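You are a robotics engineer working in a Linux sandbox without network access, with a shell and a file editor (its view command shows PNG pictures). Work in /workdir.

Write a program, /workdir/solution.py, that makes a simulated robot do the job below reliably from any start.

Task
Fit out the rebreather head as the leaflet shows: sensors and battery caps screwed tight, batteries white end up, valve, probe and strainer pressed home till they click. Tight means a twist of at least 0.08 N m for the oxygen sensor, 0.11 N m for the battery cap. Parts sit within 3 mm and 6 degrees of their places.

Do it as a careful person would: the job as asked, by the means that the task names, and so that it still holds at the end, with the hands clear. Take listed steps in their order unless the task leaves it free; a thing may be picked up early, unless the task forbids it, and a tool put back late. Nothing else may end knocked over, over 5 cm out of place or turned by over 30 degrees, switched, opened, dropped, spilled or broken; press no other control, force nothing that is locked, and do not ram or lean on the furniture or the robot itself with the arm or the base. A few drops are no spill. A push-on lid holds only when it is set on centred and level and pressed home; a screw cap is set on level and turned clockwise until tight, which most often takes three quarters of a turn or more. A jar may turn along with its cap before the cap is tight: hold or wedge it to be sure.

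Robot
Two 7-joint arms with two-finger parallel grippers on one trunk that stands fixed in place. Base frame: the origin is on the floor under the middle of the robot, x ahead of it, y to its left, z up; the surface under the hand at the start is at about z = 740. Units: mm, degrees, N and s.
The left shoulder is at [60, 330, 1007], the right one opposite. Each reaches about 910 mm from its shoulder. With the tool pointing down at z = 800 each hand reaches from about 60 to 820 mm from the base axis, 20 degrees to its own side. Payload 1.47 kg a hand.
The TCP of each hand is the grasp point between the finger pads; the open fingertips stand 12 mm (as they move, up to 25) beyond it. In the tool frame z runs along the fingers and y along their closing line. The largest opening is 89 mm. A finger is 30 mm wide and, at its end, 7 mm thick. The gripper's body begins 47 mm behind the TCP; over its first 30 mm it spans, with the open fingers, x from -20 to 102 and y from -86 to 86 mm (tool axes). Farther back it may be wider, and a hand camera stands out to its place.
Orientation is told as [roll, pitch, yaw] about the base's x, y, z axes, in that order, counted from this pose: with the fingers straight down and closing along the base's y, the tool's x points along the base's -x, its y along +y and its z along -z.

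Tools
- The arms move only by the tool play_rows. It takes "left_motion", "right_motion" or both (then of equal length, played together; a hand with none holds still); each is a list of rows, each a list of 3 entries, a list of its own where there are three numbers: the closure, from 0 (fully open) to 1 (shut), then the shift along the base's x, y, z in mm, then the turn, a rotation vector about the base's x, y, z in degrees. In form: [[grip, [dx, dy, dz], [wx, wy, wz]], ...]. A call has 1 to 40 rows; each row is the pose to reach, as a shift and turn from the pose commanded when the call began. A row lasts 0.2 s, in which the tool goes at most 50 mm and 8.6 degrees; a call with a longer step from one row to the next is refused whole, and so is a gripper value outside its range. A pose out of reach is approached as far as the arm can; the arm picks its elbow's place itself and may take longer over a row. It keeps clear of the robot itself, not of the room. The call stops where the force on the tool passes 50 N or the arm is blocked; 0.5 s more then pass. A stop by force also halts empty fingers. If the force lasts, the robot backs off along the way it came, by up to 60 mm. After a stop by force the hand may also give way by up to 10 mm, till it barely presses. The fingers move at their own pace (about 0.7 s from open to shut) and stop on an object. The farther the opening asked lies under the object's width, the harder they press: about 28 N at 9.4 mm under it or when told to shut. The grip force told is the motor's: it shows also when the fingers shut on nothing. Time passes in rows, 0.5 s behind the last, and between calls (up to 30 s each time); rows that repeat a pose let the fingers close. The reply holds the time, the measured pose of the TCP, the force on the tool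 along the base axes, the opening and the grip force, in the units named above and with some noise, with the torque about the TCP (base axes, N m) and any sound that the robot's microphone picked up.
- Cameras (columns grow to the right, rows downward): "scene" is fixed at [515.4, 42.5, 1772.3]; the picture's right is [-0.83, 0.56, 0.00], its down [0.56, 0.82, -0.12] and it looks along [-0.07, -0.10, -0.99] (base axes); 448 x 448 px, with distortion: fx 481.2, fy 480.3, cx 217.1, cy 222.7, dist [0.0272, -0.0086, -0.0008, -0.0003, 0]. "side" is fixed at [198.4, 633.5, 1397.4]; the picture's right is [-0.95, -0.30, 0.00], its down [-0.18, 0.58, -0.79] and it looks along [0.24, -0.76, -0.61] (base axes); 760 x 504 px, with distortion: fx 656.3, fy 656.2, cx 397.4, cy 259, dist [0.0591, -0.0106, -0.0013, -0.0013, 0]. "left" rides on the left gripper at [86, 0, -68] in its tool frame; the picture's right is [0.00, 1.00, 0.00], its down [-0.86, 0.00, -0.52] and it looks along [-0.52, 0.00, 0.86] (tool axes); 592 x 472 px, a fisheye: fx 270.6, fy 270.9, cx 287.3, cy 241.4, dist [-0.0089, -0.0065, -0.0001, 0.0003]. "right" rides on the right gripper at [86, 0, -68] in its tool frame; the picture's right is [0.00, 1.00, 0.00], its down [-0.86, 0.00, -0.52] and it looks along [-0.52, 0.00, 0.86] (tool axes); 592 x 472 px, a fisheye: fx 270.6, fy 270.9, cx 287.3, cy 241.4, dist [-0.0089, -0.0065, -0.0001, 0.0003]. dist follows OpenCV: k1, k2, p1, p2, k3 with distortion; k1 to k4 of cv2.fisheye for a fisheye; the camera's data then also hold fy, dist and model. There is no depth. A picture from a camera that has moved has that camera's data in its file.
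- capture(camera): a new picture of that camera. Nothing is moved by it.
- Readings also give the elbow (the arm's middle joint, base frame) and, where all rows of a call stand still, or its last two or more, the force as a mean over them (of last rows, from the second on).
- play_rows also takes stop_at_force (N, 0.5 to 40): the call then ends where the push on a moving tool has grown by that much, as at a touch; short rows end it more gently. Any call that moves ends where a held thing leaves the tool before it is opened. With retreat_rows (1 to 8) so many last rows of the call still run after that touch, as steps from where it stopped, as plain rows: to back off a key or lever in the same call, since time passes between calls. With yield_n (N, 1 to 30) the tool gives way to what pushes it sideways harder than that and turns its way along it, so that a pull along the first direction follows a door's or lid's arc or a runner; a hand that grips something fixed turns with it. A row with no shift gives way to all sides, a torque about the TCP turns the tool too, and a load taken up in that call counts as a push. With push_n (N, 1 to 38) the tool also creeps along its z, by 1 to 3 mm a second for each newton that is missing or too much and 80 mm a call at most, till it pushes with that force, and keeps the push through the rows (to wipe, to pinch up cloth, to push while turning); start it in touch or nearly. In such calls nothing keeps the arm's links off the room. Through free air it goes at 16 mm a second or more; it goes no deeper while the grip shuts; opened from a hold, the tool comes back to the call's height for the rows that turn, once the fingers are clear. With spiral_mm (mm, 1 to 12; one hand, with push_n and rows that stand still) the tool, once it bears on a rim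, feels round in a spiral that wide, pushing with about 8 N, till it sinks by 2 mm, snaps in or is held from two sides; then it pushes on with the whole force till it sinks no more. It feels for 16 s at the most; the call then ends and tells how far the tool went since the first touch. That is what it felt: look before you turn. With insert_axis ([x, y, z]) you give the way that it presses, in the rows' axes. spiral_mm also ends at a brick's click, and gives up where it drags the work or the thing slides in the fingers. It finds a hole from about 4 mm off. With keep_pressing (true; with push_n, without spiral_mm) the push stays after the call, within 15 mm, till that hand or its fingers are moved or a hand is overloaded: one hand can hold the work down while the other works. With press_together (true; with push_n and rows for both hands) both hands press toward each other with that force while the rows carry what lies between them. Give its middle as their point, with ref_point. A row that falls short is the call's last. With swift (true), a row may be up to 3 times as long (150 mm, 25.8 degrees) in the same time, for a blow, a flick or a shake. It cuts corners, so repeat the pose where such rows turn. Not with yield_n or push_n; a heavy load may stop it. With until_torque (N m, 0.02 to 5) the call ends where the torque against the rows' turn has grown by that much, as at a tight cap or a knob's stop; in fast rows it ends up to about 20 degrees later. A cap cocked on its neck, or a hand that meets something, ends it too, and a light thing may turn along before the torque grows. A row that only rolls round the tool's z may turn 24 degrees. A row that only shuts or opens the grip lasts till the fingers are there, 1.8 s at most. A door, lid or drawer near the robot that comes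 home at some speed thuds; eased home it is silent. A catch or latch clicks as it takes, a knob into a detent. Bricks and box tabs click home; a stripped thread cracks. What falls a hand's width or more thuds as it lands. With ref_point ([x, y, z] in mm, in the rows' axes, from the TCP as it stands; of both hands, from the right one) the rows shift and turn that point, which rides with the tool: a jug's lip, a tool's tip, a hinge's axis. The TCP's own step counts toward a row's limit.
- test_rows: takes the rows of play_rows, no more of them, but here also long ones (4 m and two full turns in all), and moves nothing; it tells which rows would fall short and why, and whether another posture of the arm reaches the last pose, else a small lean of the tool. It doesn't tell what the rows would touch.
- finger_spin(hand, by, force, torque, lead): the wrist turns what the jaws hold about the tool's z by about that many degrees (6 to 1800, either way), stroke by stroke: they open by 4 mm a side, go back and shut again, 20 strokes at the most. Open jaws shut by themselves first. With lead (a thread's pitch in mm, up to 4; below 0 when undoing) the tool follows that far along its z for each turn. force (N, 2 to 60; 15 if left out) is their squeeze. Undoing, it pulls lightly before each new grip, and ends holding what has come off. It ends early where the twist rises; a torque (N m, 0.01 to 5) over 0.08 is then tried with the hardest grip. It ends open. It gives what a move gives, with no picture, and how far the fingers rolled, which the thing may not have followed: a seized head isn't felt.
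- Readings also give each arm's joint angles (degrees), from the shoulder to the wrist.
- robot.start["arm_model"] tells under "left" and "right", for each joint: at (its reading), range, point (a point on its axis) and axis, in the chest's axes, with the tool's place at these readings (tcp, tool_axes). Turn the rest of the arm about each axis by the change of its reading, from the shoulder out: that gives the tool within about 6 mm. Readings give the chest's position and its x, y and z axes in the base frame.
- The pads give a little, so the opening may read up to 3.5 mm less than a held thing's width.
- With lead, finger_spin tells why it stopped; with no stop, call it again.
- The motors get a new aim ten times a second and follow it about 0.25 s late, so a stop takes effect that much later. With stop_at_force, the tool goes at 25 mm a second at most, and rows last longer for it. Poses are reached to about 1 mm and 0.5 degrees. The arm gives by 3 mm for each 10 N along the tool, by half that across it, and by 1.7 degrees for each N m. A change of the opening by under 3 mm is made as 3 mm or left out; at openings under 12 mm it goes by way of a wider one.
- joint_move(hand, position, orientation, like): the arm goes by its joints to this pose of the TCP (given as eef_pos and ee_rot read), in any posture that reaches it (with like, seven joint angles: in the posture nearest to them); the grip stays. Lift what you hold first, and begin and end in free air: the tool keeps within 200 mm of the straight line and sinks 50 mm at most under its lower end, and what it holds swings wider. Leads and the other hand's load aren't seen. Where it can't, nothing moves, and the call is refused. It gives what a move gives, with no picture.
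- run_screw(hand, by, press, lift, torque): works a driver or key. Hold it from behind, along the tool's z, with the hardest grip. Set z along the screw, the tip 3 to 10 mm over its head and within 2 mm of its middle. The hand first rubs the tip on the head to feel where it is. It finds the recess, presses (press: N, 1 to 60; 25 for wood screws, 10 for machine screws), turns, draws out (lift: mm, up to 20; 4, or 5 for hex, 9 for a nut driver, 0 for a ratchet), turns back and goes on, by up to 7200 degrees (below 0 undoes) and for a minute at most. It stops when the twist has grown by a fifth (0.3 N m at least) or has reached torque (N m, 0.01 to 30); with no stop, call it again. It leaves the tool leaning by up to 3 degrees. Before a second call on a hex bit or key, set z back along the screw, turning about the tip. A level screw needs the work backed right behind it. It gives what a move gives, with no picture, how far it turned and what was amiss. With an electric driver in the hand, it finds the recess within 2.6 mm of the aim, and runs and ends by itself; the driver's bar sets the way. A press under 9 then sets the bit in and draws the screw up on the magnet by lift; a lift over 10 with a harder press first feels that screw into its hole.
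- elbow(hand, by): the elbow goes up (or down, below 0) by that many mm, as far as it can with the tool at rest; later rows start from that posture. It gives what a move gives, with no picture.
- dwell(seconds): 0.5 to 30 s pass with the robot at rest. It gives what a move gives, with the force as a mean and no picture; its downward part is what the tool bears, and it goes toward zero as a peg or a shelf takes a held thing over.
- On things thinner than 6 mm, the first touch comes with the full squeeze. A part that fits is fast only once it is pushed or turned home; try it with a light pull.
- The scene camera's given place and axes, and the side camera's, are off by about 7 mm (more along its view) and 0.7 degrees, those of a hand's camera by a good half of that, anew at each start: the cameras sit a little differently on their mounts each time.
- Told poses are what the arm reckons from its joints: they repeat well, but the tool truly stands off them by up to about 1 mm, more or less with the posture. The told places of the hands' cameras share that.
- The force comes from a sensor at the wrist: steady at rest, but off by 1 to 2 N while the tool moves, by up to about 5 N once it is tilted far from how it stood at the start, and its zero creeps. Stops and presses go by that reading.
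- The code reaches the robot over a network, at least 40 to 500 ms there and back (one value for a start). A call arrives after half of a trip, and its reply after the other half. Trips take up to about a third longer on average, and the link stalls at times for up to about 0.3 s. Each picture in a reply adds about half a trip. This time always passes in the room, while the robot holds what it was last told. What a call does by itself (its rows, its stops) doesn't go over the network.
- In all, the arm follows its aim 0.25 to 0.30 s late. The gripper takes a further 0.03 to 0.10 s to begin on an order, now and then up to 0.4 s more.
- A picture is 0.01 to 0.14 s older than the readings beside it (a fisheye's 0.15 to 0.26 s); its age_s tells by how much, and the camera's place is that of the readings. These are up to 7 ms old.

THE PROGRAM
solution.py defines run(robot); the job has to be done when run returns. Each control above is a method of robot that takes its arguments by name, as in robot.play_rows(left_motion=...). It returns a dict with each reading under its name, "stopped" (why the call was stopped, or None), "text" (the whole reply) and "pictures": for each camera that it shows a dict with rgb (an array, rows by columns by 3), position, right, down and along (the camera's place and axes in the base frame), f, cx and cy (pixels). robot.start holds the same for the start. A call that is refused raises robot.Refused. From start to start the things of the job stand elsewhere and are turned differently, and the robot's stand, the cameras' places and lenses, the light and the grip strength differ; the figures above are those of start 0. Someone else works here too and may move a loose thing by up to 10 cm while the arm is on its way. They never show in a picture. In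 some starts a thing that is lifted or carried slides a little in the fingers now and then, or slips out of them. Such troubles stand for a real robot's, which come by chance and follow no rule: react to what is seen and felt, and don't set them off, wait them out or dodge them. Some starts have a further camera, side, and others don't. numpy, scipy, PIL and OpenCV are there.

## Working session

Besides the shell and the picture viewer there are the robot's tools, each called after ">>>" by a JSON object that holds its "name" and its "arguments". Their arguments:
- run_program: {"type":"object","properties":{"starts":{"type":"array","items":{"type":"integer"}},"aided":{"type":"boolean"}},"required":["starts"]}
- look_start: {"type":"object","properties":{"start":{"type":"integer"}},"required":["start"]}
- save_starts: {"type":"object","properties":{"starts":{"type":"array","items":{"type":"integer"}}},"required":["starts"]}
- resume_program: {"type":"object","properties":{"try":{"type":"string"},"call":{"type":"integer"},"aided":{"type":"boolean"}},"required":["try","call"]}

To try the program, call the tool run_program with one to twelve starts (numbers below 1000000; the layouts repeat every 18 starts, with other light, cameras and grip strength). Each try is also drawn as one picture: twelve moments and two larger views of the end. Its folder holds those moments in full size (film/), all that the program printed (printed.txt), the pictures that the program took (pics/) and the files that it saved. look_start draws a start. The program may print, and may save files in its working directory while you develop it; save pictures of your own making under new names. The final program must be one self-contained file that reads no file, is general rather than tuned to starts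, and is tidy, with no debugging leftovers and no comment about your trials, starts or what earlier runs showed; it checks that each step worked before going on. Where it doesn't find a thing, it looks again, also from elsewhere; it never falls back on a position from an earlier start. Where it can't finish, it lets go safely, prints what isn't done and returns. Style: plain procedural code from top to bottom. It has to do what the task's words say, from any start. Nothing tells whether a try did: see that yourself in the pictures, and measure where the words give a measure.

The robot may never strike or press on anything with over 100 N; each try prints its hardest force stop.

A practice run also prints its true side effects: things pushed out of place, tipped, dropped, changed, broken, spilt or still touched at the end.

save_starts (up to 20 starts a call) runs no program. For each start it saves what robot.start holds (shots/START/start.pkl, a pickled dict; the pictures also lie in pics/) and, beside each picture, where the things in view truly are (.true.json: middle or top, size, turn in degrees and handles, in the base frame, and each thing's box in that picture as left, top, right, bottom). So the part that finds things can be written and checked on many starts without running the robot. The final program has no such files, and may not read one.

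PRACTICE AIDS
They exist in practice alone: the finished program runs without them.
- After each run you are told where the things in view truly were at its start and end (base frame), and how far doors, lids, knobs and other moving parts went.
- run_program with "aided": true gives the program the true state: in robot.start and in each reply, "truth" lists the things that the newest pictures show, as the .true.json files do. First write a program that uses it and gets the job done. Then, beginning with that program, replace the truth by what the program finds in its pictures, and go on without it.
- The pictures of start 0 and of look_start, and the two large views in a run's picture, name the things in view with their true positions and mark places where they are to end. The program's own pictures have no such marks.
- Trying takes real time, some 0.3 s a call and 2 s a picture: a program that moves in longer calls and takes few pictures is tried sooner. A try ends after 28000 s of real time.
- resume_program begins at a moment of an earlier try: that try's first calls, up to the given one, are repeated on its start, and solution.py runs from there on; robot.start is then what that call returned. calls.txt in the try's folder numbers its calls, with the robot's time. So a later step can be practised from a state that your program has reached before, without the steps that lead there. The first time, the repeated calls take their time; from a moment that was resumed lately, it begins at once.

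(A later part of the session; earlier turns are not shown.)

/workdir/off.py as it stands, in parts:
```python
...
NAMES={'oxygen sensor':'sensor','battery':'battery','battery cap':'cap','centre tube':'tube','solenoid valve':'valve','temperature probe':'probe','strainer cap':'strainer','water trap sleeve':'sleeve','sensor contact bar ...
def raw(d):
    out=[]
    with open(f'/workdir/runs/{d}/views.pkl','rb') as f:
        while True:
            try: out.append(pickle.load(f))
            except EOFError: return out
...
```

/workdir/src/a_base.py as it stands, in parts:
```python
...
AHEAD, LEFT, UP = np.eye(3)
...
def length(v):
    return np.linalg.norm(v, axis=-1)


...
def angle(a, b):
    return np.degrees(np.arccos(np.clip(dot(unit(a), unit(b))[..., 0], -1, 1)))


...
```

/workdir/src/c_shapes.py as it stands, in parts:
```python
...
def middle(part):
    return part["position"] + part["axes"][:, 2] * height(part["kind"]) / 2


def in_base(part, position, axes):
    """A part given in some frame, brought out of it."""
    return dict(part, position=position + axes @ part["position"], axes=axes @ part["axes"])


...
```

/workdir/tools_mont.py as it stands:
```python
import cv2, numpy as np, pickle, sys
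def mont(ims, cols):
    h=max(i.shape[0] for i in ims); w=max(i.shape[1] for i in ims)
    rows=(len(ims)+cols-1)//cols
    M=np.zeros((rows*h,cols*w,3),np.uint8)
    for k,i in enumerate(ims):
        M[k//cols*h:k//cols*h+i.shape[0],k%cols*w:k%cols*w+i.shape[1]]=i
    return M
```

>>> {"name": "run_program", "arguments": {"starts": [0,1,3,5,7,9,10,14,17], "aided": true}}

```text
start 0: the program ran to its end; ended at 1475 s after 540 calls; force stops 0; side effects: none; picture: runs/011_start0/film.png
truly, at the start (base frame, mm): sensor contact bar middle [490.0, 165.0, 769.0], turned -90.0 degrees; battery middle [468.0, -179.0, 783.0], turned 85.0 degrees; battery middle [368.0, -49.0, 783.0], turned 29.0 degrees; centre tube middle [539.0, 209.0, 791.0], turned -173.0 degrees; water trap sleeve middle [562.0, 106.0, 769.0], turned 156.0 degrees; oxygen sensor middle [412.0, -73.0, 766.0], turned 74.0 degrees; oxygen sensor middle [630.0, 127.0, 766.0], turned 125.0 degrees; oxygen sensor middle [374.0, 206.0, 765.0], turned 92.0 degrees; battery cap middle [543.0, -176.0, 765.0], turned -81.0 degrees; battery cap middle [383.0, -145.0, 765.0], turned -54.0 degrees; solenoid valve middle [519.0, -232.0, 764.0], turned -31.0 degrees; temperature probe middle [556.0, -224.0, 759.0], turned -19.0 degrees; strainer cap middle [615.0, -298.0, 759.0], turned 79.0 degrees; rebreather head middle [530.0, -30.0, 797.0], turned -90.0 degrees; rebreather job board middle [505.0, -30.0, 754.0], turned -90.0 degrees; rebreather head leaflet middle [776.0, -103.0, 873.0], turned -87.0 degrees
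truly, at the end (base frame, mm): sensor contact bar middle [488.0, -30.0, 839.0], turned -90.0 degrees; battery middle [558.0, -84.0, 823.0], turned 95.0 degrees; battery middle [558.0, 24.0, 823.0], turned 48.0 degrees; centre tube middle [542.0, -30.0, 831.0], turned 166.0 degrees; water trap sleeve middle [542.0, -30.0, 829.0], turned -157.0 degrees; oxygen sensor middle [488.0, -86.0, 819.0], turned 116.0 degrees; oxygen sensor middle [488.0, -30.0, 819.0], turned -128.0 degrees; oxygen sensor middle [488.0, 26.0, 819.0], turned -106.0 degrees; battery cap middle [558.0, -84.0, 847.0], turned -71.0 degrees; battery cap middle [558.0, 24.0, 847.0], turned -43.0 degrees; solenoid valve middle [596.0, -8.0, 820.0], turned -131.0 degrees; temperature probe middle [596.0, -54.0, 817.0], turned 132.0 degrees; strainer cap middle [542.0, -30.0, 867.0], turned 102.0 degrees; blue hose middle [652.0, -455.0, 744.0]; red hose middle [652.0, -573.0, 744.0]
middle sensor: the hands cannot meet
right sensor: the sensor is not seen in its place
valve: the valve did not click
probe: the probe lies badly in the right hand
probe: the hands cannot meet
The head is fitted out.

start 1: the program ran to its end; ended at 776 s after 270 calls; force stops 0; side effects: none; picture: runs/011_start1/film.png
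truly, at the start (base frame, mm): sensor contact bar middle [540.0, 215.0, 769.0], turned -90.0 degrees; battery middle [660.0, -139.0, 783.0], turned -142.0 degrees; battery middle [465.0, -304.0, 749.0], turned -1.0 degrees; centre tube middle [673.0, 375.0, 758.0], turned -178.0 degrees; water trap sleeve middle [620.0, 175.0, 769.0], turned 90.0 degrees; oxygen sensor middle [418.0, 261.0, 765.0], turned -94.0 degrees; oxygen sensor middle [424.0, 173.0, 766.0], turned 2.0 degrees; oxygen sensor middle [417.0, 52.0, 765.0], turned -78.0 degrees; battery cap middle [421.0, -124.0, 765.0], turned -145.0 degrees; battery cap middle [569.0, -209.0, 765.0], turned -73.0 degrees; solenoid valve middle [597.0, -114.0, 763.0], turned 18.0 degrees; temperature probe middle [675.0, -228.0, 758.0], turned -62.0 degrees; strainer cap middle [407.0, -268.0, 754.0], turned 126.0 degrees; rebreather head middle [580.0, 20.0, 797.0], turned -90.0 degrees; rebreather job board middle [555.0, 20.0, 754.0], turned -90.0 degrees
truly, at the end (base frame, mm): sensor contact bar middle [540.0, 215.0, 769.0], turned -90.0 degrees; battery middle [660.0, -139.0, 783.0], turned -142.0 degrees; battery middle [465.0, -304.0, 749.0], turned -1.0 degrees; centre tube middle [673.0, 375.0, 758.0], turned -178.0 degrees; water trap sleeve middle [620.0, 175.0, 769.0], turned 90.0 degrees; oxygen sensor middle [538.0, 20.0, 819.0], turned 119.0 degrees; oxygen sensor middle [444.0, -30.0, 765.0], turned -91.0 degrees; oxygen sensor middle [538.0, 76.0, 819.0], turned -128.0 degrees; battery cap middle [421.0, -124.0, 765.0], turned -145.0 degrees; battery cap middle [569.0, -209.0, 765.0], turned -73.0 degrees; solenoid valve middle [597.0, -114.0, 763.0], turned 18.0 degrees; temperature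 probe middle [675.0, -228.0, 758.0], turned -62.0 degrees; strainer cap middle [407.0, -268.0, 754.0], turned 125.0 degrees; red hose middle [702.0, -523.0, 744.0]; blue hose middle [702.0, -405.0, 744.0]
right sensor: the sensor lies badly in the right hand
right sensor: the sensor lies badly in the left hand
right sensor: the sensor lies badly in the left hand
right sensor: the sensor lies badly in the left hand
right sensor: the hands cannot meet
right sensor: the sensor lies badly in the left hand
Not done: right sensor, contact bar, valve, probe, left battery, right battery, left cap, right cap, tube, sleeve, strainer

start 3: the program ran to its end; ended at 700 s after 241 calls; force stops 0; side effects: none; picture: runs/011_start3/film.png
truly, at the start (base frame, mm): sensor contact bar middle [540.0, 115.0, 769.0], turned -90.0 degrees; battery middle [611.0, -343.0, 783.0], turned 129.0 degrees; battery middle [378.0, -329.0, 749.0], turned -90.0 degrees; centre tube middle [651.0, 189.0, 791.0], turned 81.0 degrees; water trap sleeve middle [421.0, -150.0, 769.0], turned -152.0 degrees; oxygen sensor middle [600.0, 127.0, 766.0], turned 67.0 degrees; oxygen sensor middle [644.0, 57.0, 766.0], turned -59.0 degrees; oxygen sensor middle [415.0, 171.0, 765.0], turned 74.0 degrees; battery cap middle [395.0, 18.0, 757.0], turned 92.0 degrees; battery cap middle [557.0, -295.0, 765.0], turned -69.0 degrees; solenoid valve middle [442.0, -248.0, 764.0], turned -26.0 degrees; temperature probe middle [584.0, -197.0, 758.0], turned 75.0 degrees; strainer cap middle [675.0, -260.0, 759.0], turned 153.0 degrees; rebreather head middle [580.0, -80.0, 797.0], turned -90.0 degrees; rebreather job board middle [555.0, -80.0, 754.0], turned -90.0 degrees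; blue hose middle [703.0, -505.0, 744.0]
truly, at the end (base frame, mm): sensor contact bar middle [540.0, 115.0, 769.0], turned -90.0 degrees; battery middle [611.0, -343.0, 783.0], turned 129.0 degrees; battery middle [378.0, -329.0, 749.0], turned -90.0 degrees; centre tube middle [651.0, 189.0, 791.0], turned 81.0 degrees; water trap sleeve middle [421.0, -150.0, 769.0], turned -152.0 degrees; oxygen sensor middle [564.0, -111.0, 805.0], turned 100.0 degrees; oxygen sensor middle [538.0, -24.0, 819.0], turned 90.0 degrees; oxygen sensor middle [538.0, -80.0, 819.0], turned 132.0 degrees; battery cap middle [395.0, 18.0, 757.0], turned 92.0 degrees; battery cap middle [557.0, -295.0, 765.0], turned -69.0 degrees; solenoid valve middle [442.0, -248.0, 764.0], turned -26.0 degrees; temperature probe middle [584.0, -197.0, 758.0], turned 75.0 degrees; strainer cap middle [675.0, -260.0, 759.0], turned 153.0 degrees; blue hose middle [703.0, -505.0, 744.0]; red hose middle [702.0, -623.0, 744.0]
left sensor: the sensor lies badly in the left hand
right sensor: the hands cannot meet
right sensor: the sensor did not come tight
right sensor: the sensor is out of reach
right sensor: the sensor is out of reach
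right sensor: the sensor is out of reach
right sensor: the sensor is out of reach
Not done: right sensor, contact bar, valve, probe, left battery, right battery, left cap, right cap, tube, sleeve, strainer

start 5: the program ran to its end; ended at 681 s after 242 calls; force stops 0; side effects: none; picture: runs/011_start5/film.png
truly, at the start (base frame, mm): sensor contact bar middle [590.0, 115.0, 769.0], turned -90.0 degrees; battery middle [479.0, -109.0, 783.0], turned 142.0 degrees; battery middle [431.0, -201.0, 749.0], turned 87.0 degrees; centre tube middle [675.0, 160.0, 791.0], turned 90.0 degrees; water trap sleeve middle [701.0, 62.0, 769.0], turned 136.0 degrees; oxygen sensor middle [891.0, 175.0, 755.0], turned 178.0 degrees; oxygen sensor middle [475.0, 115.0, 766.0], turned 0.0 degrees; oxygen sensor middle [506.0, -60.0, 766.0], turned 169.0 degrees; battery cap middle [497.0, -1.0, 765.0], turned -96.0 degrees; battery cap middle [656.0, -204.0, 765.0], turned -86.0 degrees; solenoid valve middle [598.0, -232.0, 764.0], turned 81.0 degrees; temperature probe middle [717.0, -258.0, 758.0], turned -45.0 degrees; strainer cap middle [750.0, -363.0, 754.0], turned -127.0 degrees; rebreather head middle [630.0, -80.0, 797.0], turned -90.0 degrees; rebreather job board middle [605.0, -80.0, 754.0], turned -90.0 degrees
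truly, at the end (base frame, mm): sensor contact bar middle [590.0, 115.0, 769.0], turned -90.0 degrees; battery middle [479.0, -109.0, 783.0], turned 142.0 degrees; battery middle [431.0, -201.0, 749.0], turned 87.0 degrees; centre tube middle [675.0, 160.0, 791.0], turned 90.0 degrees; water trap sleeve middle [701.0, 62.0, 769.0], turned 136.0 degrees; oxygen sensor middle [891.0, 175.0, 755.0], turned 178.0 degrees; oxygen sensor middle [596.0, -325.0, 766.0], turned -45.0 degrees; oxygen sensor middle [588.0, -24.0, 819.0], turned -115.0 degrees; battery cap middle [497.0, -1.0, 765.0], turned -96.0 degrees; battery cap middle [656.0, -204.0, 765.0], turned -86.0 degrees; solenoid valve middle [598.0, -232.0, 764.0], turned 81.0 degrees; temperature probe middle [717.0, -258.0, 758.0], turned -45.0 degrees; strainer cap middle [750.0, -363.0, 754.0], turned -127.0 degrees
middle sensor: the sensor lies badly in the right hand
middle sensor: the sensor lies badly in the right hand
middle sensor: the sensor lies badly in the right hand
middle sensor: the sensor lies badly in the right hand
middle sensor: the sensor lies badly in the right hand
middle sensor: the sensor lies badly in the right hand
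Not done: middle sensor, right sensor, contact bar, valve, probe, left battery, right battery, left cap, right cap, tube, sleeve, strainer

start 7: the program ran to its end; ended at 749 s after 227 calls; force stops 0; side effects: none; picture: runs/011_start7/film.png
truly, at the start (base frame, mm): sensor contact bar middle [640.0, 165.0, 769.0], turned -90.0 degrees; battery middle [528.0, -236.0, 783.0], turned 69.0 degrees; battery middle [721.0, -252.0, 783.0], turned -17.0 degrees; centre tube middle [706.0, 195.0, 791.0], turned 134.0 degrees; water trap sleeve middle [720.0, 125.0, 769.0], turned 90.0 degrees; oxygen sensor middle [780.0, 224.0, 766.0], turned 0.0 degrees; oxygen sensor middle [521.0, 225.0, 765.0], turned -52.0 degrees; oxygen sensor middle [486.0, -75.0, 755.0], turned -150.0 degrees; battery cap middle [716.0, -151.0, 765.0], turned -84.0 degrees; battery cap middle [672.0, -264.0, 765.0], turned 147.0 degrees; solenoid valve middle [626.0, -167.0, 763.0], turned 69.0 degrees; temperature probe middle [768.0, -285.0, 759.0], turned 79.0 degrees; strainer cap middle [599.0, -239.0, 759.0], turned 70.0 degrees; rebreather head middle [680.0, -30.0, 797.0], turned -90.0 degrees; rebreather job board middle [655.0, -30.0, 754.0], turned -90.0 degrees
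truly, at the end (base frame, mm): sensor contact bar middle [638.0, -30.0, 839.0], turned -90.0 degrees; battery middle [528.0, -236.0, 783.0], turned 69.0 degrees; battery middle [721.0, -252.0, 783.0], turned -17.0 degrees; centre tube middle [706.0, 195.0, 791.0], turned 134.0 degrees; water trap sleeve middle [720.0, 125.0, 769.0], turned 90.0 degrees; oxygen sensor middle [638.0, -86.0, 819.0], turned 147.0 degrees; oxygen sensor middle [638.0, 26.0, 819.0], turned -107.0 degrees; oxygen sensor middle [638.0, -30.0, 819.0], turned 59.0 degrees; battery cap middle [716.0, -151.0, 765.0], turned -84.0 degrees; battery cap middle [672.0, -264.0, 765.0], turned 147.0 degrees; solenoid valve middle [626.0, -167.0, 763.0], turned 69.0 degrees; temperature probe middle [768.0, -285.0, 759.0], turned 79.0 degrees; strainer cap middle [599.0, -239.0, 759.0], turned 70.0 degrees; blue hose middle [802.0, -455.0, 744.0]; red hose middle [802.0, -573.0, 744.0]; blue hose plug middle [908.0, -423.0, 747.0], turned -90.0 degrees
left sensor: the hands cannot meet
contact bar: the bar is not seen in its place
contact bar: no bar is to be seen
     ~^^^^^^^^^
  File "solution.py", line 1757, in fill
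    view = look(hand)
  File "solution.py", line 1837, in look
    reply = world["robot"].capture(camera=hand); listen(reply)
    return self._answer()
           ~~~~~~~~~~~~^^
Refused: no such camera

start 9: the program ran to its end; ended at 1576 s after 594 calls; force stops 0; side effects: none; picture: runs/011_start9/film.png
truly, at the start (base frame, mm): sensor contact bar middle [590.0, 115.0, 769.0], turned -90.0 degrees; battery middle [704.0, -394.0, 749.0], turned 0.0 degrees; battery middle [606.0, -203.0, 783.0], turned -123.0 degrees; centre tube middle [707.0, 181.0, 791.0], turned 125.0 degrees; water trap sleeve middle [653.0, 103.0, 769.0], turned -176.0 degrees; oxygen sensor middle [492.0, 230.0, 755.0], turned 144.0 degrees; oxygen sensor middle [447.0, -19.0, 755.0], turned 168.0 degrees; oxygen sensor middle [450.0, 141.0, 760.0], turned 165.0 degrees; battery cap middle [441.0, -278.0, 756.0], turned -85.0 degrees; battery cap middle [546.0, -383.0, 756.0], turned -180.0 degrees; solenoid valve middle [428.0, -178.0, 753.0], turned -58.0 degrees; temperature probe middle [734.0, -307.0, 758.0], turned -29.0 degrees; strainer cap middle [459.0, 25.0, 757.0], turned 69.0 degrees; rebreather head middle [630.0, -80.0, 797.0], turned -90.0 degrees; rebreather job board middle [605.0, -80.0, 754.0], turned -90.0 degrees
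truly, at the end (base frame, mm): sensor contact bar middle [589.0, -81.0, 839.0], turned -90.0 degrees; battery middle [704.0, -394.0, 749.0], turned 0.0 degrees; battery middle [658.0, -26.0, 823.0], turned -179.0 degrees; centre tube middle [707.0, 181.0, 791.0], turned 125.0 degrees; water trap sleeve middle [653.0, 103.0, 769.0], turned -176.0 degrees; oxygen sensor middle [588.0, -24.0, 819.0], turned -174.0 degrees; oxygen sensor middle [588.0, -80.0, 819.0], turned 73.0 degrees; oxygen sensor middle [588.0, -136.0, 819.0], turned 79.0 degrees; battery cap middle [441.0, -278.0, 756.0], turned -85.0 degrees; battery cap middle [546.0, -383.0, 756.0], turned -180.0 degrees; solenoid valve middle [696.0, -58.0, 820.0], turned 80.0 degrees; temperature probe middle [696.0, -104.0, 817.0], turned 141.0 degrees; strainer cap middle [458.0, 25.0, 757.0], turned 69.0 degrees; blue hose middle [753.0, -505.0, 744.0]; red hose middle [752.0, -623.0, 744.0]; blue hose plug middle [858.0, -473.0, 747.0], turned -90.0 degrees
right sensor: the sensor is not seen in its place
right sensor: the sensor is not seen in its place
right sensor: the sensor is not seen in its place
right sensor: the sensor is not seen in its place
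right sensor: the sensor is not seen in its place
valve: the hands cannot meet
probe: the probe lies badly in the right hand
probe: the probe did not click
left battery: the battery did not go into its socket
left battery: the battery did not go into its socket
left battery: the battery slipped out of the right hand
     ~^^^^^^^^^
  File "solution.py", line 1757, in fill
    view = look(hand)
  File "solution.py", line 1837, in look
    reply = world["robot"].capture(camera=hand); listen(reply)
    return self._answer()
           ~~~~~~~~~~~~^^
Refused: no such camera

start 10: the program ran to its end; ended at 1160 s after 388 calls; force stops 0; side effects: none; picture: runs/011_start10/film.png
truly, at the start (base frame, mm): sensor contact bar middle [540.0, 215.0, 769.0], turned -90.0 degrees; battery middle [498.0, -212.0, 783.0], turned -169.0 degrees; battery middle [634.0, -156.0, 783.0], turned 2.0 degrees; centre tube middle [433.0, 258.0, 791.0], turned -78.0 degrees; water trap sleeve middle [652.0, 189.0, 769.0], turned -132.0 degrees; oxygen sensor middle [422.0, 95.0, 765.0], turned -7.0 degrees; oxygen sensor middle [437.0, 39.0, 765.0], turned -42.0 degrees; oxygen sensor middle [437.0, 181.0, 765.0], turned -140.0 degrees; battery cap middle [451.0, -55.0, 765.0], turned 3.0 degrees; battery cap middle [724.0, -231.0, 757.0], turned -86.0 degrees; solenoid valve middle [628.0, -205.0, 763.0], turned 135.0 degrees; temperature probe middle [580.0, -97.0, 758.0], turned 92.0 degrees; strainer cap middle [534.0, -128.0, 759.0], turned 63.0 degrees; rebreather head middle [580.0, 20.0, 797.0], turned -90.0 degrees; rebreather job board middle [555.0, 20.0, 754.0], turned -90.0 degrees
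truly, at the end (base frame, mm): sensor contact bar middle [538.0, 20.0, 839.0], turned -90.0 degrees; battery middle [498.0, -212.0, 783.0], turned -169.0 degrees; battery middle [634.0, -156.0, 783.0], turned 2.0 degrees; centre tube middle [433.0, 258.0, 791.0], turned -78.0 degrees; water trap sleeve middle [652.0, 189.0, 769.0], turned -132.0 degrees; oxygen sensor middle [538.0, 20.0, 819.0], turned 142.0 degrees; oxygen sensor middle [538.0, 76.0, 819.0], turned 128.0 degrees; oxygen sensor middle [538.0, -36.0, 819.0], turned -120.0 degrees; battery cap middle [451.0, -55.0, 765.0], turned 3.0 degrees; battery cap middle [724.0, -231.0, 757.0], turned -86.0 degrees; solenoid valve middle [442.0, 72.0, 763.0], turned 135.0 degrees; temperature probe middle [581.0, -96.0, 759.0], turned 74.0 degrees; strainer cap middle [534.0, -128.0, 759.0], turned 63.0 degrees; red hose middle [702.0, -523.0, 744.0]; blue hose middle [702.0, -405.0, 744.0]
left sensor: the sensor is not seen in its place
right sensor: the sensor lies badly in the right hand
valve: the valve lies badly in the right hand
valve: the valve lies badly in the right hand
valve: the valve lies badly in the right hand
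valve: the valve lies badly in the right hand
valve: the valve lies badly in the right hand
valve: the valve lies badly in the right hand
Not done: valve, probe, left battery, right battery, left cap, right cap, tube, sleeve, strainer

start 14: the program ran to its end; ended at 632 s after 193 calls; force stops 0; side effects: none; picture: runs/011_start14/film.png
truly, at the start (base frame, mm): sensor contact bar middle [490.0, 65.0, 769.0], turned -90.0 degrees; battery middle [390.0, -110.0, 783.0], turned -130.0 degrees; battery middle [382.0, -257.0, 783.0], turned 168.0 degrees; centre tube middle [560.0, 93.0, 791.0], turned -179.0 degrees; water trap sleeve middle [588.0, 7.0, 769.0], turned -175.0 degrees; oxygen sensor middle [374.0, 64.0, 766.0], turned 1.0 degrees; oxygen sensor middle [375.0, -16.0, 766.0], turned 28.0 degrees; oxygen sensor middle [600.0, 187.0, 754.0], turned 87.0 degrees; battery cap middle [626.0, -389.0, 765.0], turned 153.0 degrees; battery cap middle [577.0, -436.0, 756.0], turned -168.0 degrees; solenoid valve middle [420.0, -373.0, 778.0], turned 90.0 degrees; temperature probe middle [393.0, -152.0, 759.0], turned -32.0 degrees; strainer cap middle [595.0, -303.0, 759.0], turned -180.0 degrees; rebreather head middle [530.0, -130.0, 797.0], turned -90.0 degrees; rebreather job board middle [505.0, -130.0, 754.0], turned -90.0 degrees; rebreather head leaflet middle [798.0, -73.0, 873.0], turned -89.0 degrees
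truly, at the end (base frame, mm): sensor contact bar middle [488.0, -130.0, 839.0], turned -90.0 degrees; battery middle [390.0, -110.0, 783.0], turned -130.0 degrees; battery middle [382.0, -257.0, 783.0], turned 168.0 degrees; centre tube middle [560.0, 93.0, 791.0], turned -179.0 degrees; water trap sleeve middle [588.0, 7.0, 769.0], turned -175.0 degrees; oxygen sensor middle [488.0, -186.0, 819.0], turned 130.0 degrees; oxygen sensor middle [488.0, -130.0, 819.0], turned 145.0 degrees; oxygen sensor middle [488.0, -74.0, 819.0], turned -135.0 degrees; battery cap middle [626.0, -389.0, 765.0], turned 153.0 degrees; battery cap middle [577.0, -436.0, 756.0], turned -168.0 degrees; solenoid valve middle [420.0, -373.0, 778.0], turned 90.0 degrees; temperature probe middle [393.0, -152.0, 759.0], turned -32.0 degrees; strainer cap middle [595.0, -303.0, 759.0], turned -180.0 degrees; blue hose middle [653.0, -555.0, 744.0]; red hose middle [652.0, -673.0, 744.0]; blue hose plug middle [758.0, -523.0, 747.0], turned -90.0 degrees
middle sensor: the sensor is not seen in its place
contact bar: the bar is not seen in its place
     ~^^^^^^^^^
  File "solution.py", line 1757, in fill
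    view = look(hand)
  File "solution.py", line 1837, in look
    reply = world["robot"].capture(camera=hand); listen(reply)
    return self._answer()
           ~~~~~~~~~~~~^^
Refused: no such camera

start 17: the program ran to its end; ended at 859 s after 271 calls; force stops 0; side effects: none; picture: runs/011_start17/film.png
truly, at the start (base frame, mm): sensor contact bar middle [640.0, 115.0, 769.0], turned -90.0 degrees; battery middle [637.0, -322.0, 783.0], turned 164.0 degrees; battery middle [771.0, -205.0, 783.0], turned 56.0 degrees; centre tube middle [757.0, 187.0, 791.0], turned -107.0 degrees; water trap sleeve middle [681.0, -214.0, 769.0], turned 153.0 degrees; oxygen sensor middle [499.0, 64.0, 759.0], turned 156.0 degrees; oxygen sensor middle [750.0, 93.0, 766.0], turned -20.0 degrees; oxygen sensor middle [517.0, 118.0, 765.0], turned 73.0 degrees; battery cap middle [727.0, -303.0, 765.0], turned -48.0 degrees; battery cap middle [485.0, -148.0, 757.0], turned 93.0 degrees; solenoid valve middle [522.0, -342.0, 763.0], turned 23.0 degrees; temperature probe middle [599.0, -298.0, 758.0], turned 15.0 degrees; strainer cap middle [547.0, -97.0, 759.0], turned -113.0 degrees; rebreather head middle [680.0, -80.0, 797.0], turned -90.0 degrees; rebreather job board middle [655.0, -80.0, 754.0], turned -90.0 degrees
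truly, at the end (base frame, mm): sensor contact bar middle [639.0, -80.0, 839.0], turned -90.0 degrees; battery middle [637.0, -322.0, 783.0], turned 164.0 degrees; battery middle [771.0, -205.0, 783.0], turned 56.0 degrees; centre tube middle [757.0, 187.0, 791.0], turned -107.0 degrees; water trap sleeve middle [681.0, -214.0, 769.0], turned 153.0 degrees; oxygen sensor middle [638.0, -80.0, 819.0], turned -148.0 degrees; oxygen sensor middle [638.0, -24.0, 819.0], turned -107.0 degrees; oxygen sensor middle [638.0, -136.0, 819.0], turned 122.0 degrees; battery cap middle [727.0, -303.0, 765.0], turned -48.0 degrees; battery cap middle [485.0, -148.0, 757.0], turned 93.0 degrees; solenoid valve middle [747.0, -58.0, 820.0], turned -130.0 degrees; temperature probe middle [599.0, -298.0, 758.0], turned 15.0 degrees; strainer cap middle [547.0, -97.0, 759.0], turned -113.0 degrees; blue hose middle [803.0, -505.0, 744.0]; red hose middle [802.0, -623.0, 744.0]; blue hose plug middle [908.0, -473.0, 747.0], turned -90.0 degrees
left sensor: the hands cannot meet
left sensor: the sensor lies badly in the right hand
valve: the valve is not seen in its place
     ~^^^^^^^^^
  File "solution.py", line 1757, in fill
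    view = look(hand)
  File "solution.py", line 1837, in look
    reply = world["robot"].capture(camera=hand); listen(reply)
    return self._answer()
           ~~~~~~~~~~~~^^
Refused: no such camera
```

```bash
cd /workdir
sed -n 1,400p runs/011_start0/log.txt | cut -c1-230 | sed 's/np.float64//g' | awk '/> fill/{n++} n==1' | head -70
```

```text
  63.8  > fill ['left sensor']
  63.8   < plan cpu 1.9 ((4.5), ('right', array([376.4, 206.6, 767.7]), 'hold p[ 0.   0.  54.7] pitch 0.0 roll 0.0 e-1.00'))
  63.8   > pick ['right']
  92.5    . play_r l 9 {'swift': True} [369.7, 500.3, 997.4] [0.1, -0.2, -151.0] F [0.1, 0.1, 0.2] w 88.7 ('J', [-7, -25, -19, 135, -8, 70, 8], array([366.,   0.,  75.]))   
  96.8     . play_r r 16 {'swift': True} [376.7, 206.4, 873.0] [0.0, 0.1, -94.8] F [0.3, -0.4, 0.0] w 44.7 ('J', [32, 41, 38, 84, -26, 65, -11], array([558.,  26.,  64.]))   
  96.8     look r #17
 100.5     . play_r r 15 {'swift': True} [379.5, 205.9, 830.6] [-0.2, 6.6, 175.8] F [0.3, -0.2, -0.2] w 44.7 ('J', [46, 38, 20, 90, -22, 53, 78], array([539., -69.,  54.]))   
 100.5     look r #18
 100.5    < inspect cpu 0.7 sensor c[374.5 205.6 765. ] a[-1.0, 0.02, -0.01] e0.70 c0.79 err [ 0.5 -0.4 -0. ] tilt 90.6/91
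 104.3    . play_r r 12 {'swift': True} [395.6, 205.5, 823.8] [-0.2, -9.4, 179.1] F [0.0, -0.3, -0.2] w 44.4 ('J', [39, 47, 24, 76, -10, 65, 62], array([582., -53.,  68.]))   
 104.3    grasp hold p[14.8  0.  12.1] pitch -100.0 roll 0.0 e-1.00 lean 9
 104.3    > close_on ['right']
 106.8     . play_r r 10 {'stop_at_force': 5} [387.7, 205.1, 779.6] [0.3, -9.6, 178.5] F [0.1, -0.4, 0.2] w 44.4    
 108.3     . play_r r 1  [387.7, 205.1, 779.8] [0.3, -9.6, 178.5] F [0.2, -0.5, 0.1] w 28.4    
 109.5    . play_r r 3  [392.2, 204.9, 803.9] [0.3, -9.7, 178.5] F [0.4, -0.4, -0.4] w 28.4  foot 49.4  
 109.5   > hand_over ['right']
 114.1    . play_r r 19 {'swift': True} [462.8, -248.1, 902.4] [0.5, -49.6, 74.5] F [0.1, -0.4, -0.6] w 28.4 ('J', [-7, -5, -3, 144, 63, 58, 52], array([318., -57.,  61.]))   
 118.7    . play_r l 18 {'swift': True} [485.6, -163.2, 956.5] [49.9, 0.0, 164.8] F [-1.5, -2.7, 0.1] w 44.4 ('J', [28, 26, 11, 98, 57, 51, -13], array([516., -12.,  56.]))   
 118.7    look l #19
 118.7    look r #20
 118.7    < measure_hold cpu 0.2 ('hold p[13.4 -0.1 13. ] pitch -100.6 roll 0.0 e0.77', 'err [0.6 0.5 0.2] tilt 51.0/50')
 120.3    . play_r l 2  [480.5, -183.6, 936.6] [51.1, -0.1, 165.1] F [-1.4, -2.8, 0.4] w 44.4    
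 120.3    grasp hold p[ 0.   0.  54.7] pitch 0.0 roll 0.0 e-1.00 lean 51
 120.3    > close_on ['left']
 122.3     . play_r l 7 {'stop_at_force': 5} [474.5, -205.9, 918.5] [50.9, -0.7, 165.0] F [-1.4, -2.9, 0.2] w 44.4    
 123.8     . play_r l 1  [474.5, -205.8, 918.5] [50.9, -0.6, 165.0] F [-1.4, -2.9, 0.1] w 28.4    
 124.8    . play_r r 1  [462.9, -248.2, 902.4] [0.5, -49.6, 74.5] F [0.1, -0.5, -0.4] w 45.2    
 126.6    . play_r r 6  [451.3, -292.7, 941.3] [0.5, -49.6, 74.5] F [0.3, -0.3, -0.4] w 45.2    
 126.6    look l #21
 126.6    look r #22
 126.6    < measure_hold cpu 0.2 ('hold p[ 0.2 -0.6 55.3] pitch -0.1 roll 0.8 e0.67', 'err [ 0.4  1.2 -0.3] tilt 50.1/50')
 126.6   > set_in ['left', 'left sensor']
 130.2    . play_r r 13 {'swift': True} [369.8, -500.0, 997.4] [-0.2, -0.1, 151.3] F [0.4, -0.4, -0.4] w 45.2 ('J', [-17, -24, -10, 135, -4, 69, 4], array([365.,   0.,  75.]))   
 132.8    . play_r l 10 {'swift': True} [488.5, 25.6, 916.9] [1.0, 0.0, 150.2] F [0.2, -0.2, 0.0] w 28.4 ('J', [41, 13, -6, 109, 3, 58, 3], array([476.,   5.,  62.]))   
 132.8    look l #23
 132.8    < fit_head cpu 0.0 ((0.96), 'head [530.  -28.6 739.9   0.1] true ([530.0, -30.0, 797.0], -90.0)')
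 132.8    < measure_hold cpu 0.1 ('hold p[-0.3 -0.8 55.3] pitch 0.2 roll 1.0 e0.77', 'err [0.3 0.5 0.5] tilt 0.2/0')
 135.2    . play_r l 8  [487.7, 27.2, 867.9] [1.0, 0.0, 150.1] F [0.3, -0.1, 0.2] w 28.4  foot 72.7  
 135.2    look l #24
 135.2    < fit_head cpu 0.0 ((0.84), 'head [530.  -29.  739.9   0.1] true ([530.0, -30.0, 797.0], -90.0)')
 135.2    < measure_hold cpu 0.1 ('hold p[-1.8 -0.1 60.9] pitch -1.0 roll 0.3 e0.76', 'err [-1.5  1.8 -3. ] tilt 1.2/1')
 136.7    . play_r l 4  [491.1, 26.0, 865.7] [0.2, -0.9, 150.2] F [0.2, -0.1, 0.3] w 28.4  foot 64.9  
 138.2    . play_r l 5 {'stop_at_force': 4} [490.3, 25.6, 858.1] [0.2, -0.9, 150.2] F [-0.3, 0.3, 0.2] w 28.4  foot 57.3 stopped in row 4 (left hand): the force on the tool changed by as much as was asked; the c 
 139.1   . play_r l 1  [490.4, 25.6, 858.1] [0.2, -0.9, 150.2] F [0.0, -0.1, 0.3] w 36.5    
 140.9   . play_r l 6  [490.4, 25.4, 888.5] [0.2, -0.9, 150.2] F [0.2, -0.2, 0.2] w 36.5    
 140.9   > screw_tight ['left', 'left sensor']
 143.1    . play_r l 8 {'swift': True} [487.7, 27.1, 880.5] [-0.3, -0.2, 140.0] F [0.2, -0.2, 0.3] w 41.2 ('J', [40, 16, -4, 112, 1, 53, -5], array([465.,  -4.,  57.]))   
 143.1    look l #25
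 143.1    < fit_head cpu 0.1 ((0.89), 'head [530.2 -28.9 739.7   0. ] true ([530.0, -30.0, 797.0], -90.0)')
 145.5    . play_r l 8 {'stop_at_force': 5} [488.2, 27.3, 850.4] [0.2, 0.3, 140.0] F [0.3, -0.1, 0.3] w 41.2    
 208.9    . finger l 0 {'by': 1800, 'torque': 0.17, 'lead': 1.0} [487.6, 27.2, 847.9] [0.3, 0.2, -21.2] F [0.0, -0.3, 0.0] w 42.9 ('J', [2, 23, 36, 113, -18, 50, -154], array([ 458., -166.,   52.]))   ['fingers rolled: 1060.0', 's
 228.9    . finger l 0 {'by': 1800, 'torque': 0.17, 'lead': 1.0} [487.5, 27.4, 848.2] [-0.5, -0.1, 137.6] F [0.1, -0.3, 0.1] w 43.5 ('J', [24, 19, 12, 114, -6, 48, -3], array([457.,  -7.,  52.]))  the twist at the wrist rose to th
 230.4    . play_r l 5  [487.5, 27.1, 878.5] [-0.5, -0.1, 137.6] F [0.1, 0.0, -0.1] w 40.3    
 230.4   look l #26
 230.4   < fit_head cpu 0.1 ((0.89), 'head [529.8 -28.8 739.7  -0. ] true ([530.0, -30.0, 797.0], -90.0)')
 230.4   < seen_in_place cpu 0.0 ('left sensor', np.True_)
```

```bash
cd /workdir && for s in 0 1 3 5 7 9 10 14 17; do echo == $s; grep -E "find_sockets|< calibrate" runs/011_start$s/log.txt | cut -c1-200| sed 's/np.float64//g'; awk '/find_loose_parts/{n++} n==1 && /^            [a-z]/' runs/011_start$s/log.txt | wc -l; done
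```

```text
== 0
  10.2   < find_sockets cpu 4.0 (np.float32(0.9374776), 'head [530. -31. 740.   0.] true ([530.0, -30.0, 797.0], -90.0)')
  27.0   < calibrate cpu 0.3 ((0.9), [-3.88, 1.3, -3.76, -0.36, -0.08, 0.06], 'head [530.2 -28.7 740.3   0. ] true ([530.0, -30.0, 797.0], -90.0)')
  44.4   < calibrate cpu 0.3 ((0.9), [5.79, -1.23, -6.81, -0.17, -0.07, -0.46], 'head [530.3 -30.2 740.    0. ] true ([530.0, -30.0, 797.0], -90.0)')
13
== 1
  10.1   < find_sockets cpu 3.5 (np.float32(0.9134073), 'head [579.5  28.  740.    0. ] true ([580.0, 20.0, 797.0], -90.0)')
  27.2   < calibrate cpu 0.3 ((0.89), [4.4, -2.63, -2.91, 0.08, 0.25, 0.18], 'head [580.1  20.2 739.8  -0.1] true ([580.0, 20.0, 797.0], -90.0)')
  45.5   < calibrate cpu 0.3 ((0.89), [-0.43, 2.73, 6.68, -0.49, -0.2, 0.34], 'head [580.2  19.5 740.1   0.1] true ([580.0, 20.0, 797.0], -90.0)')
13
== 3
  10.2   < find_sockets cpu 3.6 (np.float32(0.9314403), 'head [585.  -80.5 740.   -1. ] true ([580.0, -80.0, 797.0], -90.0)')
  26.8   < calibrate cpu 0.3 ((0.92), [-1.06, 4.76, -1.43, -0.3, 0.68, -0.14], 'head [580.  -79.8 740.8  -0.1] true ([580.0, -80.0, 797.0], -90.0)')
  44.9   < calibrate cpu 0.4 ((0.87), [-0.25, -1.46, 2.56, -0.27, -0.07, 0.25], 'head [579.3 -79.7 739.8   0.1] true ([580.0, -80.0, 797.0], -90.0)')
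13
== 5
  10.5   < find_sockets cpu 3.6 (np.float32(0.71272326), 'head [632. -77. 740.   0.] true ([630.0, -80.0, 797.0], -90.0)')
  28.4   < calibrate cpu 0.3 ((0.9), [-1.5, 3.13, -7.31, -0.18, 0.55, -0.27], 'head [630.9 -79.4 739.3   0.1] true ([630.0, -80.0, 797.0], -90.0)')
  47.4   < calibrate cpu 0.3 ((0.9), [0.87, -2.58, -2.05, -0.45, -0.07, -0.05], 'head [629.8 -79.9 740.3   0.1] true ([630.0, -80.0, 797.0], -90.0)')
13
== 7
  10.5   < find_sockets cpu 3.6 (np.float32(0.8986864), 'head [680.  -28.5 740.    1. ] true ([680.0, -30.0, 797.0], -90.0)')
  27.8   < calibrate cpu 0.3 ((0.89), [2.13, -2.04, 5.66, 0.05, -0.16, 0.58], 'head [679.6 -30.6 739.6   0.1] true ([680.0, -30.0, 797.0], -90.0)')
  46.7   < calibrate cpu 0.3 ((0.92), [-0.01, 3.73, 1.78, -0.02, -0.23, -0.08], 'head [680.  -30.1 740.5  -0.1] true ([680.0, -30.0, 797.0], -90.0)')
13
== 9
  10.3   < find_sockets cpu 3.3 (np.float32(0.95070845), 'head [629.  -79.5 740.    1. ] true ([630.0, -80.0, 797.0], -90.0)')
  27.1   < calibrate cpu 0.3 ((0.86), [-0.68, -1.7, 0.04, -0.24, 0.19, -0.06], 'head [630.2 -79.7 740.3   0.1] true ([630.0, -80.0, 797.0], -90.0)')
  45.6   < calibrate cpu 0.3 ((0.88), [0.06, 0.95, -0.78, -0.18, 0.42, -0.52], 'head [630.7 -81.2 739.4  -0.2] true ([630.0, -80.0, 797.0], -90.0)')
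13
== 10
  10.0   < find_sockets cpu 3.6 (np.float32(0.9369216), 'head [583.   18.5 740.    0. ] true ([580.0, 20.0, 797.0], -90.0)')
  26.9   < calibrate cpu 0.3 ((0.88), [1.61, 1.0, -0.1, -0.29, -0.94, 0.05], 'head [581.2  21.5 740.2   0.2] true ([580.0, 20.0, 797.0], -90.0)')
  45.0   < calibrate cpu 0.3 ((0.9), [0.7, 1.99, -4.67, 0.04, 0.2, 0.12], 'head [580.1  20.3 740.    0.3] true ([580.0, 20.0, 797.0], -90.0)')
13
== 14
  10.1   < find_sockets cpu 3.7 (np.float32(0.9345288), 'head [ 532.  -128.5  740.     0. ] true ([530.0, -130.0, 797.0], -90.0)')
  26.5   < calibrate cpu 0.2 ((0.89), [2.02, -2.58, 3.81, -0.36, 0.21, 0.22], 'head [ 530.5 -129.9  740.9   -0. ] true ([530.0, -130.0, 797.0], -90.0)')
  43.6   < calibrate cpu 0.3 ((0.9), [-1.3, -4.19, -2.85, -0.19, -0.28, 0.05], 'head [ 530.3 -129.5  740.9    0.2] true ([530.0, -130.0, 797.0], -90.0)')
13
== 17
  11.7   < find_sockets cpu 3.8 (np.float32(0.9115021), 'head [681.  -76.5 740.    0. ] true ([680.0, -80.0, 797.0], -90.0)')
  30.2   < calibrate cpu 0.3 ((0.86), [1.11, 0.71, -6.09, -0.32, 0.28, -0.12], 'head [680.5 -79.3 740.3  -0.1] true ([680.0, -80.0, 797.0], -90.0)')
  50.0   < calibrate cpu 0.3 ((0.91), [-0.25, -5.07, 10.1, 0.11, 0.43, 0.09], 'head [680.  -79.6 740.2   0.1] true ([680.0, -80.0, 797.0], -90.0)')
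13
```

```bash
cd /workdir && cat > t9.py <<'E'
exec(open('/workdir/off.py').read())
for s in eval(sys.argv[2]):
    V=raw(f'{sys.argv[1]}_start{s}'); line=''; last=None
    for i,v in enumerate(V):
        w=v['world']
        for h,hold in w['held'].items():
            if h!=v['hand']: continue
            P,A=v['tools'][h]; c=middle(in_base(hold,P,A))
            ts=[t for t in v['truth'] if NAMES.get(t['name'])==hold['kind']]
            if not ts: continue
            t=min(ts,key=lambda t:length(c-t['centre'])); loc=(t['centre']-P)@A
            key=(h,hold['kind'])
            if key!=last or i-li>3: print(line); line='%d %s %s prior %s:'%(s,h[0],hold['kind'],middle(hold))
            last=key; li=i
            line+=' #%d%s%s t%d/%d'%(i,v['stack'][-1][0],loc,t['tilt'],round(angle(A@hold['axes'][:,2],UP)))
    print(line)
E
python3 t9.py 011 "[0,9]" | cut -c1-330
```

```text
0 r sensor prior [-10.6   0.2  16.8]: #20h[-11.7   0.3  17.4] t50/51
0 l sensor prior [ 0.1 -0.  29. ]: #21h[-0.   0.8 30.1] t50/51 #23s[-0.1  0.2 29.9] t0/0 #24s[-0.   0.8 31.9] t1/0
0 r sensor prior [-14.    0.1  17.2]: #38h[-15.7   0.   17.3] t44/45
0 l sensor prior [ 0.   0.  29.1]: #39h[ 0.   0.5 28.8] t44/45 #41s[ 0.4  0.7 29.5] t1/0 #42s[ 0.1  0.2 29. ] t1/0
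0 l sensor prior [-13.9   0.1  17.7]: #49h[-15.    0.4  17.9] t45/45
0 r sensor prior [ 0.3 -0.1 28.6]: #52h[ 0.7 -0.6 29.2] t45/47 #53s[ 1.1  0.1 29.1] t2/0 #54s[ 0.8 -0.6 28.8] t2/0
0 r bar prior [ 0.5  0.  21.5]: #67s[ 1.8 -0.8 19. ] t7/0 #68s[ 1.8 -1.1 19.1] t7/0
0 r valve prior [-3.5 -0.  17.7]: #75h[-4.4  0.  19.3] t48/50
0 l valve prior [-0.   0.1 36.7]: #76h[-0.6  0.4 38.2] t48/49 #78s[-0.4  0.1 37.8] t3/0 #79s[-0.1  0.2 37.4] t3/0 #80s[-0.2 -0.  38.4] t2/0 #81s[ 0.1  0.7 38.3] t3/0
0 r probe prior [ 6.5  0.  20.1]: #94h[ 6.1 -0.4 19.5] t47/45
0 l probe prior [-6.1  0.  19.8]: #111h[-6.   0.6 20.1] t45/45
0 r probe prior [ 0.1 -0.  36.7]: #114h[ 0.8 -0.6 38.9] t45/46 #115s[ 0.6  0.  39.3] t1/0 #116s[ 0.2  0.2 38.6] t2/0 #117s[ 0.2 -0.3 39.3] t3/0 #118s[ 0.9 -0.5 39.3] t3/0
0 l battery prior [ 0.3 -0.1 46.2]: #122s[ 0.6  0.8 45.9] t0/0 #123s[ 1.3  0.7 46.3] t0/0
0 l battery prior [-1.  -0.1 46.4]: #127s[-0.2  1.2 45.9] t1/0 #128s[-0.7  0.6 45.6] t0/0
0 l cap prior [-0.3  0.  26.8]: #132s[ 0.4  1.  25.8] t0/0 #133s[ 0.4  0.6 25.6] t1/0 #134s[ 0.1  0.9 25.8] t6/0 #135s[-0.1  0.9 25.6] t6/0
0 r cap prior [-0.1 -0.  26.4]: #140s[ 0.4 -0.7 24.7] t0/0 #141s[-0.4 -0.3 24.3] t4/0
0 l tube prior [ 0.6  0.  46.6]: #146s[ 0.4  0.5 47.2] t0/0 #147s[ 1.   0.1 47.6] t1/0
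0 r sleeve prior [ 0.  -0.1 29.3]: #151s[-0.3  0.2 29.5] t0/0 #152s[ 0.6 -0.  29.7] t1/0
0 r strainer prior [-0.9  0.  21.1]: #156s[ 0.3  0.  21.3] t0/0 #157s[ 0.4 -0.5 21.5] t1/0

9 l sensor prior [-14.4  -0.1  17.9]: #19h[-15.2  -0.6  18.9] t44/45
9 r sensor prior [ 0.1  0.2 28.5]: #22h[-1.2 -1.7 29. ] t44/46 #23s[ 0.2 -1.2 27.4] t1/0 #24s[ 0.4 -1.  28.3] t1/0
9 l sensor prior [-14.1   0.1  22.7]: #29h[-14.8   0.3  23.3] t50/50
9 r sensor prior [ 0.7  0.1 28.3]: #32h[ 0.3 -1.2 28.6] t50/52 #33s[ 1.2 -1.2 28.3] t2/0 #34s[ 0.9 -1.7 27.7] t1/0
9 l sensor prior [-20.1  -0.1  16.8]: #39h[-21.7   0.3  17.7] t41/40
9 r sensor prior [ 0.7  0.1 28.9]: #42h[-0.4 -1.3 28.6] t40/43 #43s[ 1.5 -1.3 27.8] t2/0 #44s[ 0.8 -1.2 28.1] t1/0
9 l bar prior [ 0.2 -0.  21.8]: #89s[ 0.3 -0.  19.3] t0/0 #90s[ 0.3 -0.5 19.9] t0/0
9 l valve prior [-6.8 -0.1 15.7]: #102h[-7.3  0.3 16.2] t45/46
9 r valve prior [ 0.5 -0.1 36.3]: #105h[ 0.6 -0.8 38. ] t45/46 #106s[ 0.1  0.2 37.5] t1/0 #107s[ 0.3  0.6 37.6] t4/0
9 r probe prior [12.6  0.  19.6]: #113h[13.  -1.7 20.5] t47/49
9 l probe prior [-6.4  0.1 19.7]: #126h[-6.5 -0.3 20.4] t44/45
9 r probe prior [-0.  -0.1 36.3]: #129h[-0.3 -1.4 39.3] t44/45 #130s[ 2.4 -1.1 37.9] t2/0 #131s[ 1.9 -0.9 37.9] t2/0 #132s[ 1.9 -1.4 38.9] t2/0 #133s[ 1.9 -0.8 38.2] t2/0
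9 r battery prior [ 0.1 -0.1 46.2]: #145s[ 0.2 -1.  44.9] t0/0 #146s[-0.4 -1.6 44.8] t1/0 #147s[ 1.5 -1.5 45.1] t3/0 #148s[ 1.3 -1.2 45. ] t3/0 #149s[ 1.  -2.4 42.7] t2/0 #150s[ 0.4 -1.9 43.6] t2/0 #151s[-0.1 -2.3 41.5] t1/0 #152s[ 0.2 -2.3 41.7] t2/0
9 r battery prior [-0.2  0.1 46.7]: #161s[-0.7 -1.3 45. ] t0/0 #162s[-0.2 -1.9 45.6] t2/0 #163s[-1.2 -2.  45. ] t0/0 #164s[-1.5 -1.2 44.8] t1/0 #165s[-1.2 -1.3 43.1] t1/0 #166s[-1.2 -1.7 42.6] t1/0 #167s[ 1.  -1.7 41.6] t3/0 #168s[ 0.7 -2.  41.6] t2/0
9 r battery prior [ 0.1  0.1 46.7]: #177s[ 0.3 -1.3 45.2] t0/0 #178s[ 0.1 -2.4 45.5] t1/0 #179s[ 1.5 -1.8 45.4] t6/0 #180s[ 2.1 -2.2 45. ] t3/0 #181s[-0.9 -1.4 43.5] t3/0 #182s[-0.6 -1.7 43.9] t2/0 #183s[-1.3 -2.  41.8] t1/0 #184s[-1.  -1.9 42.1] t0/0
```

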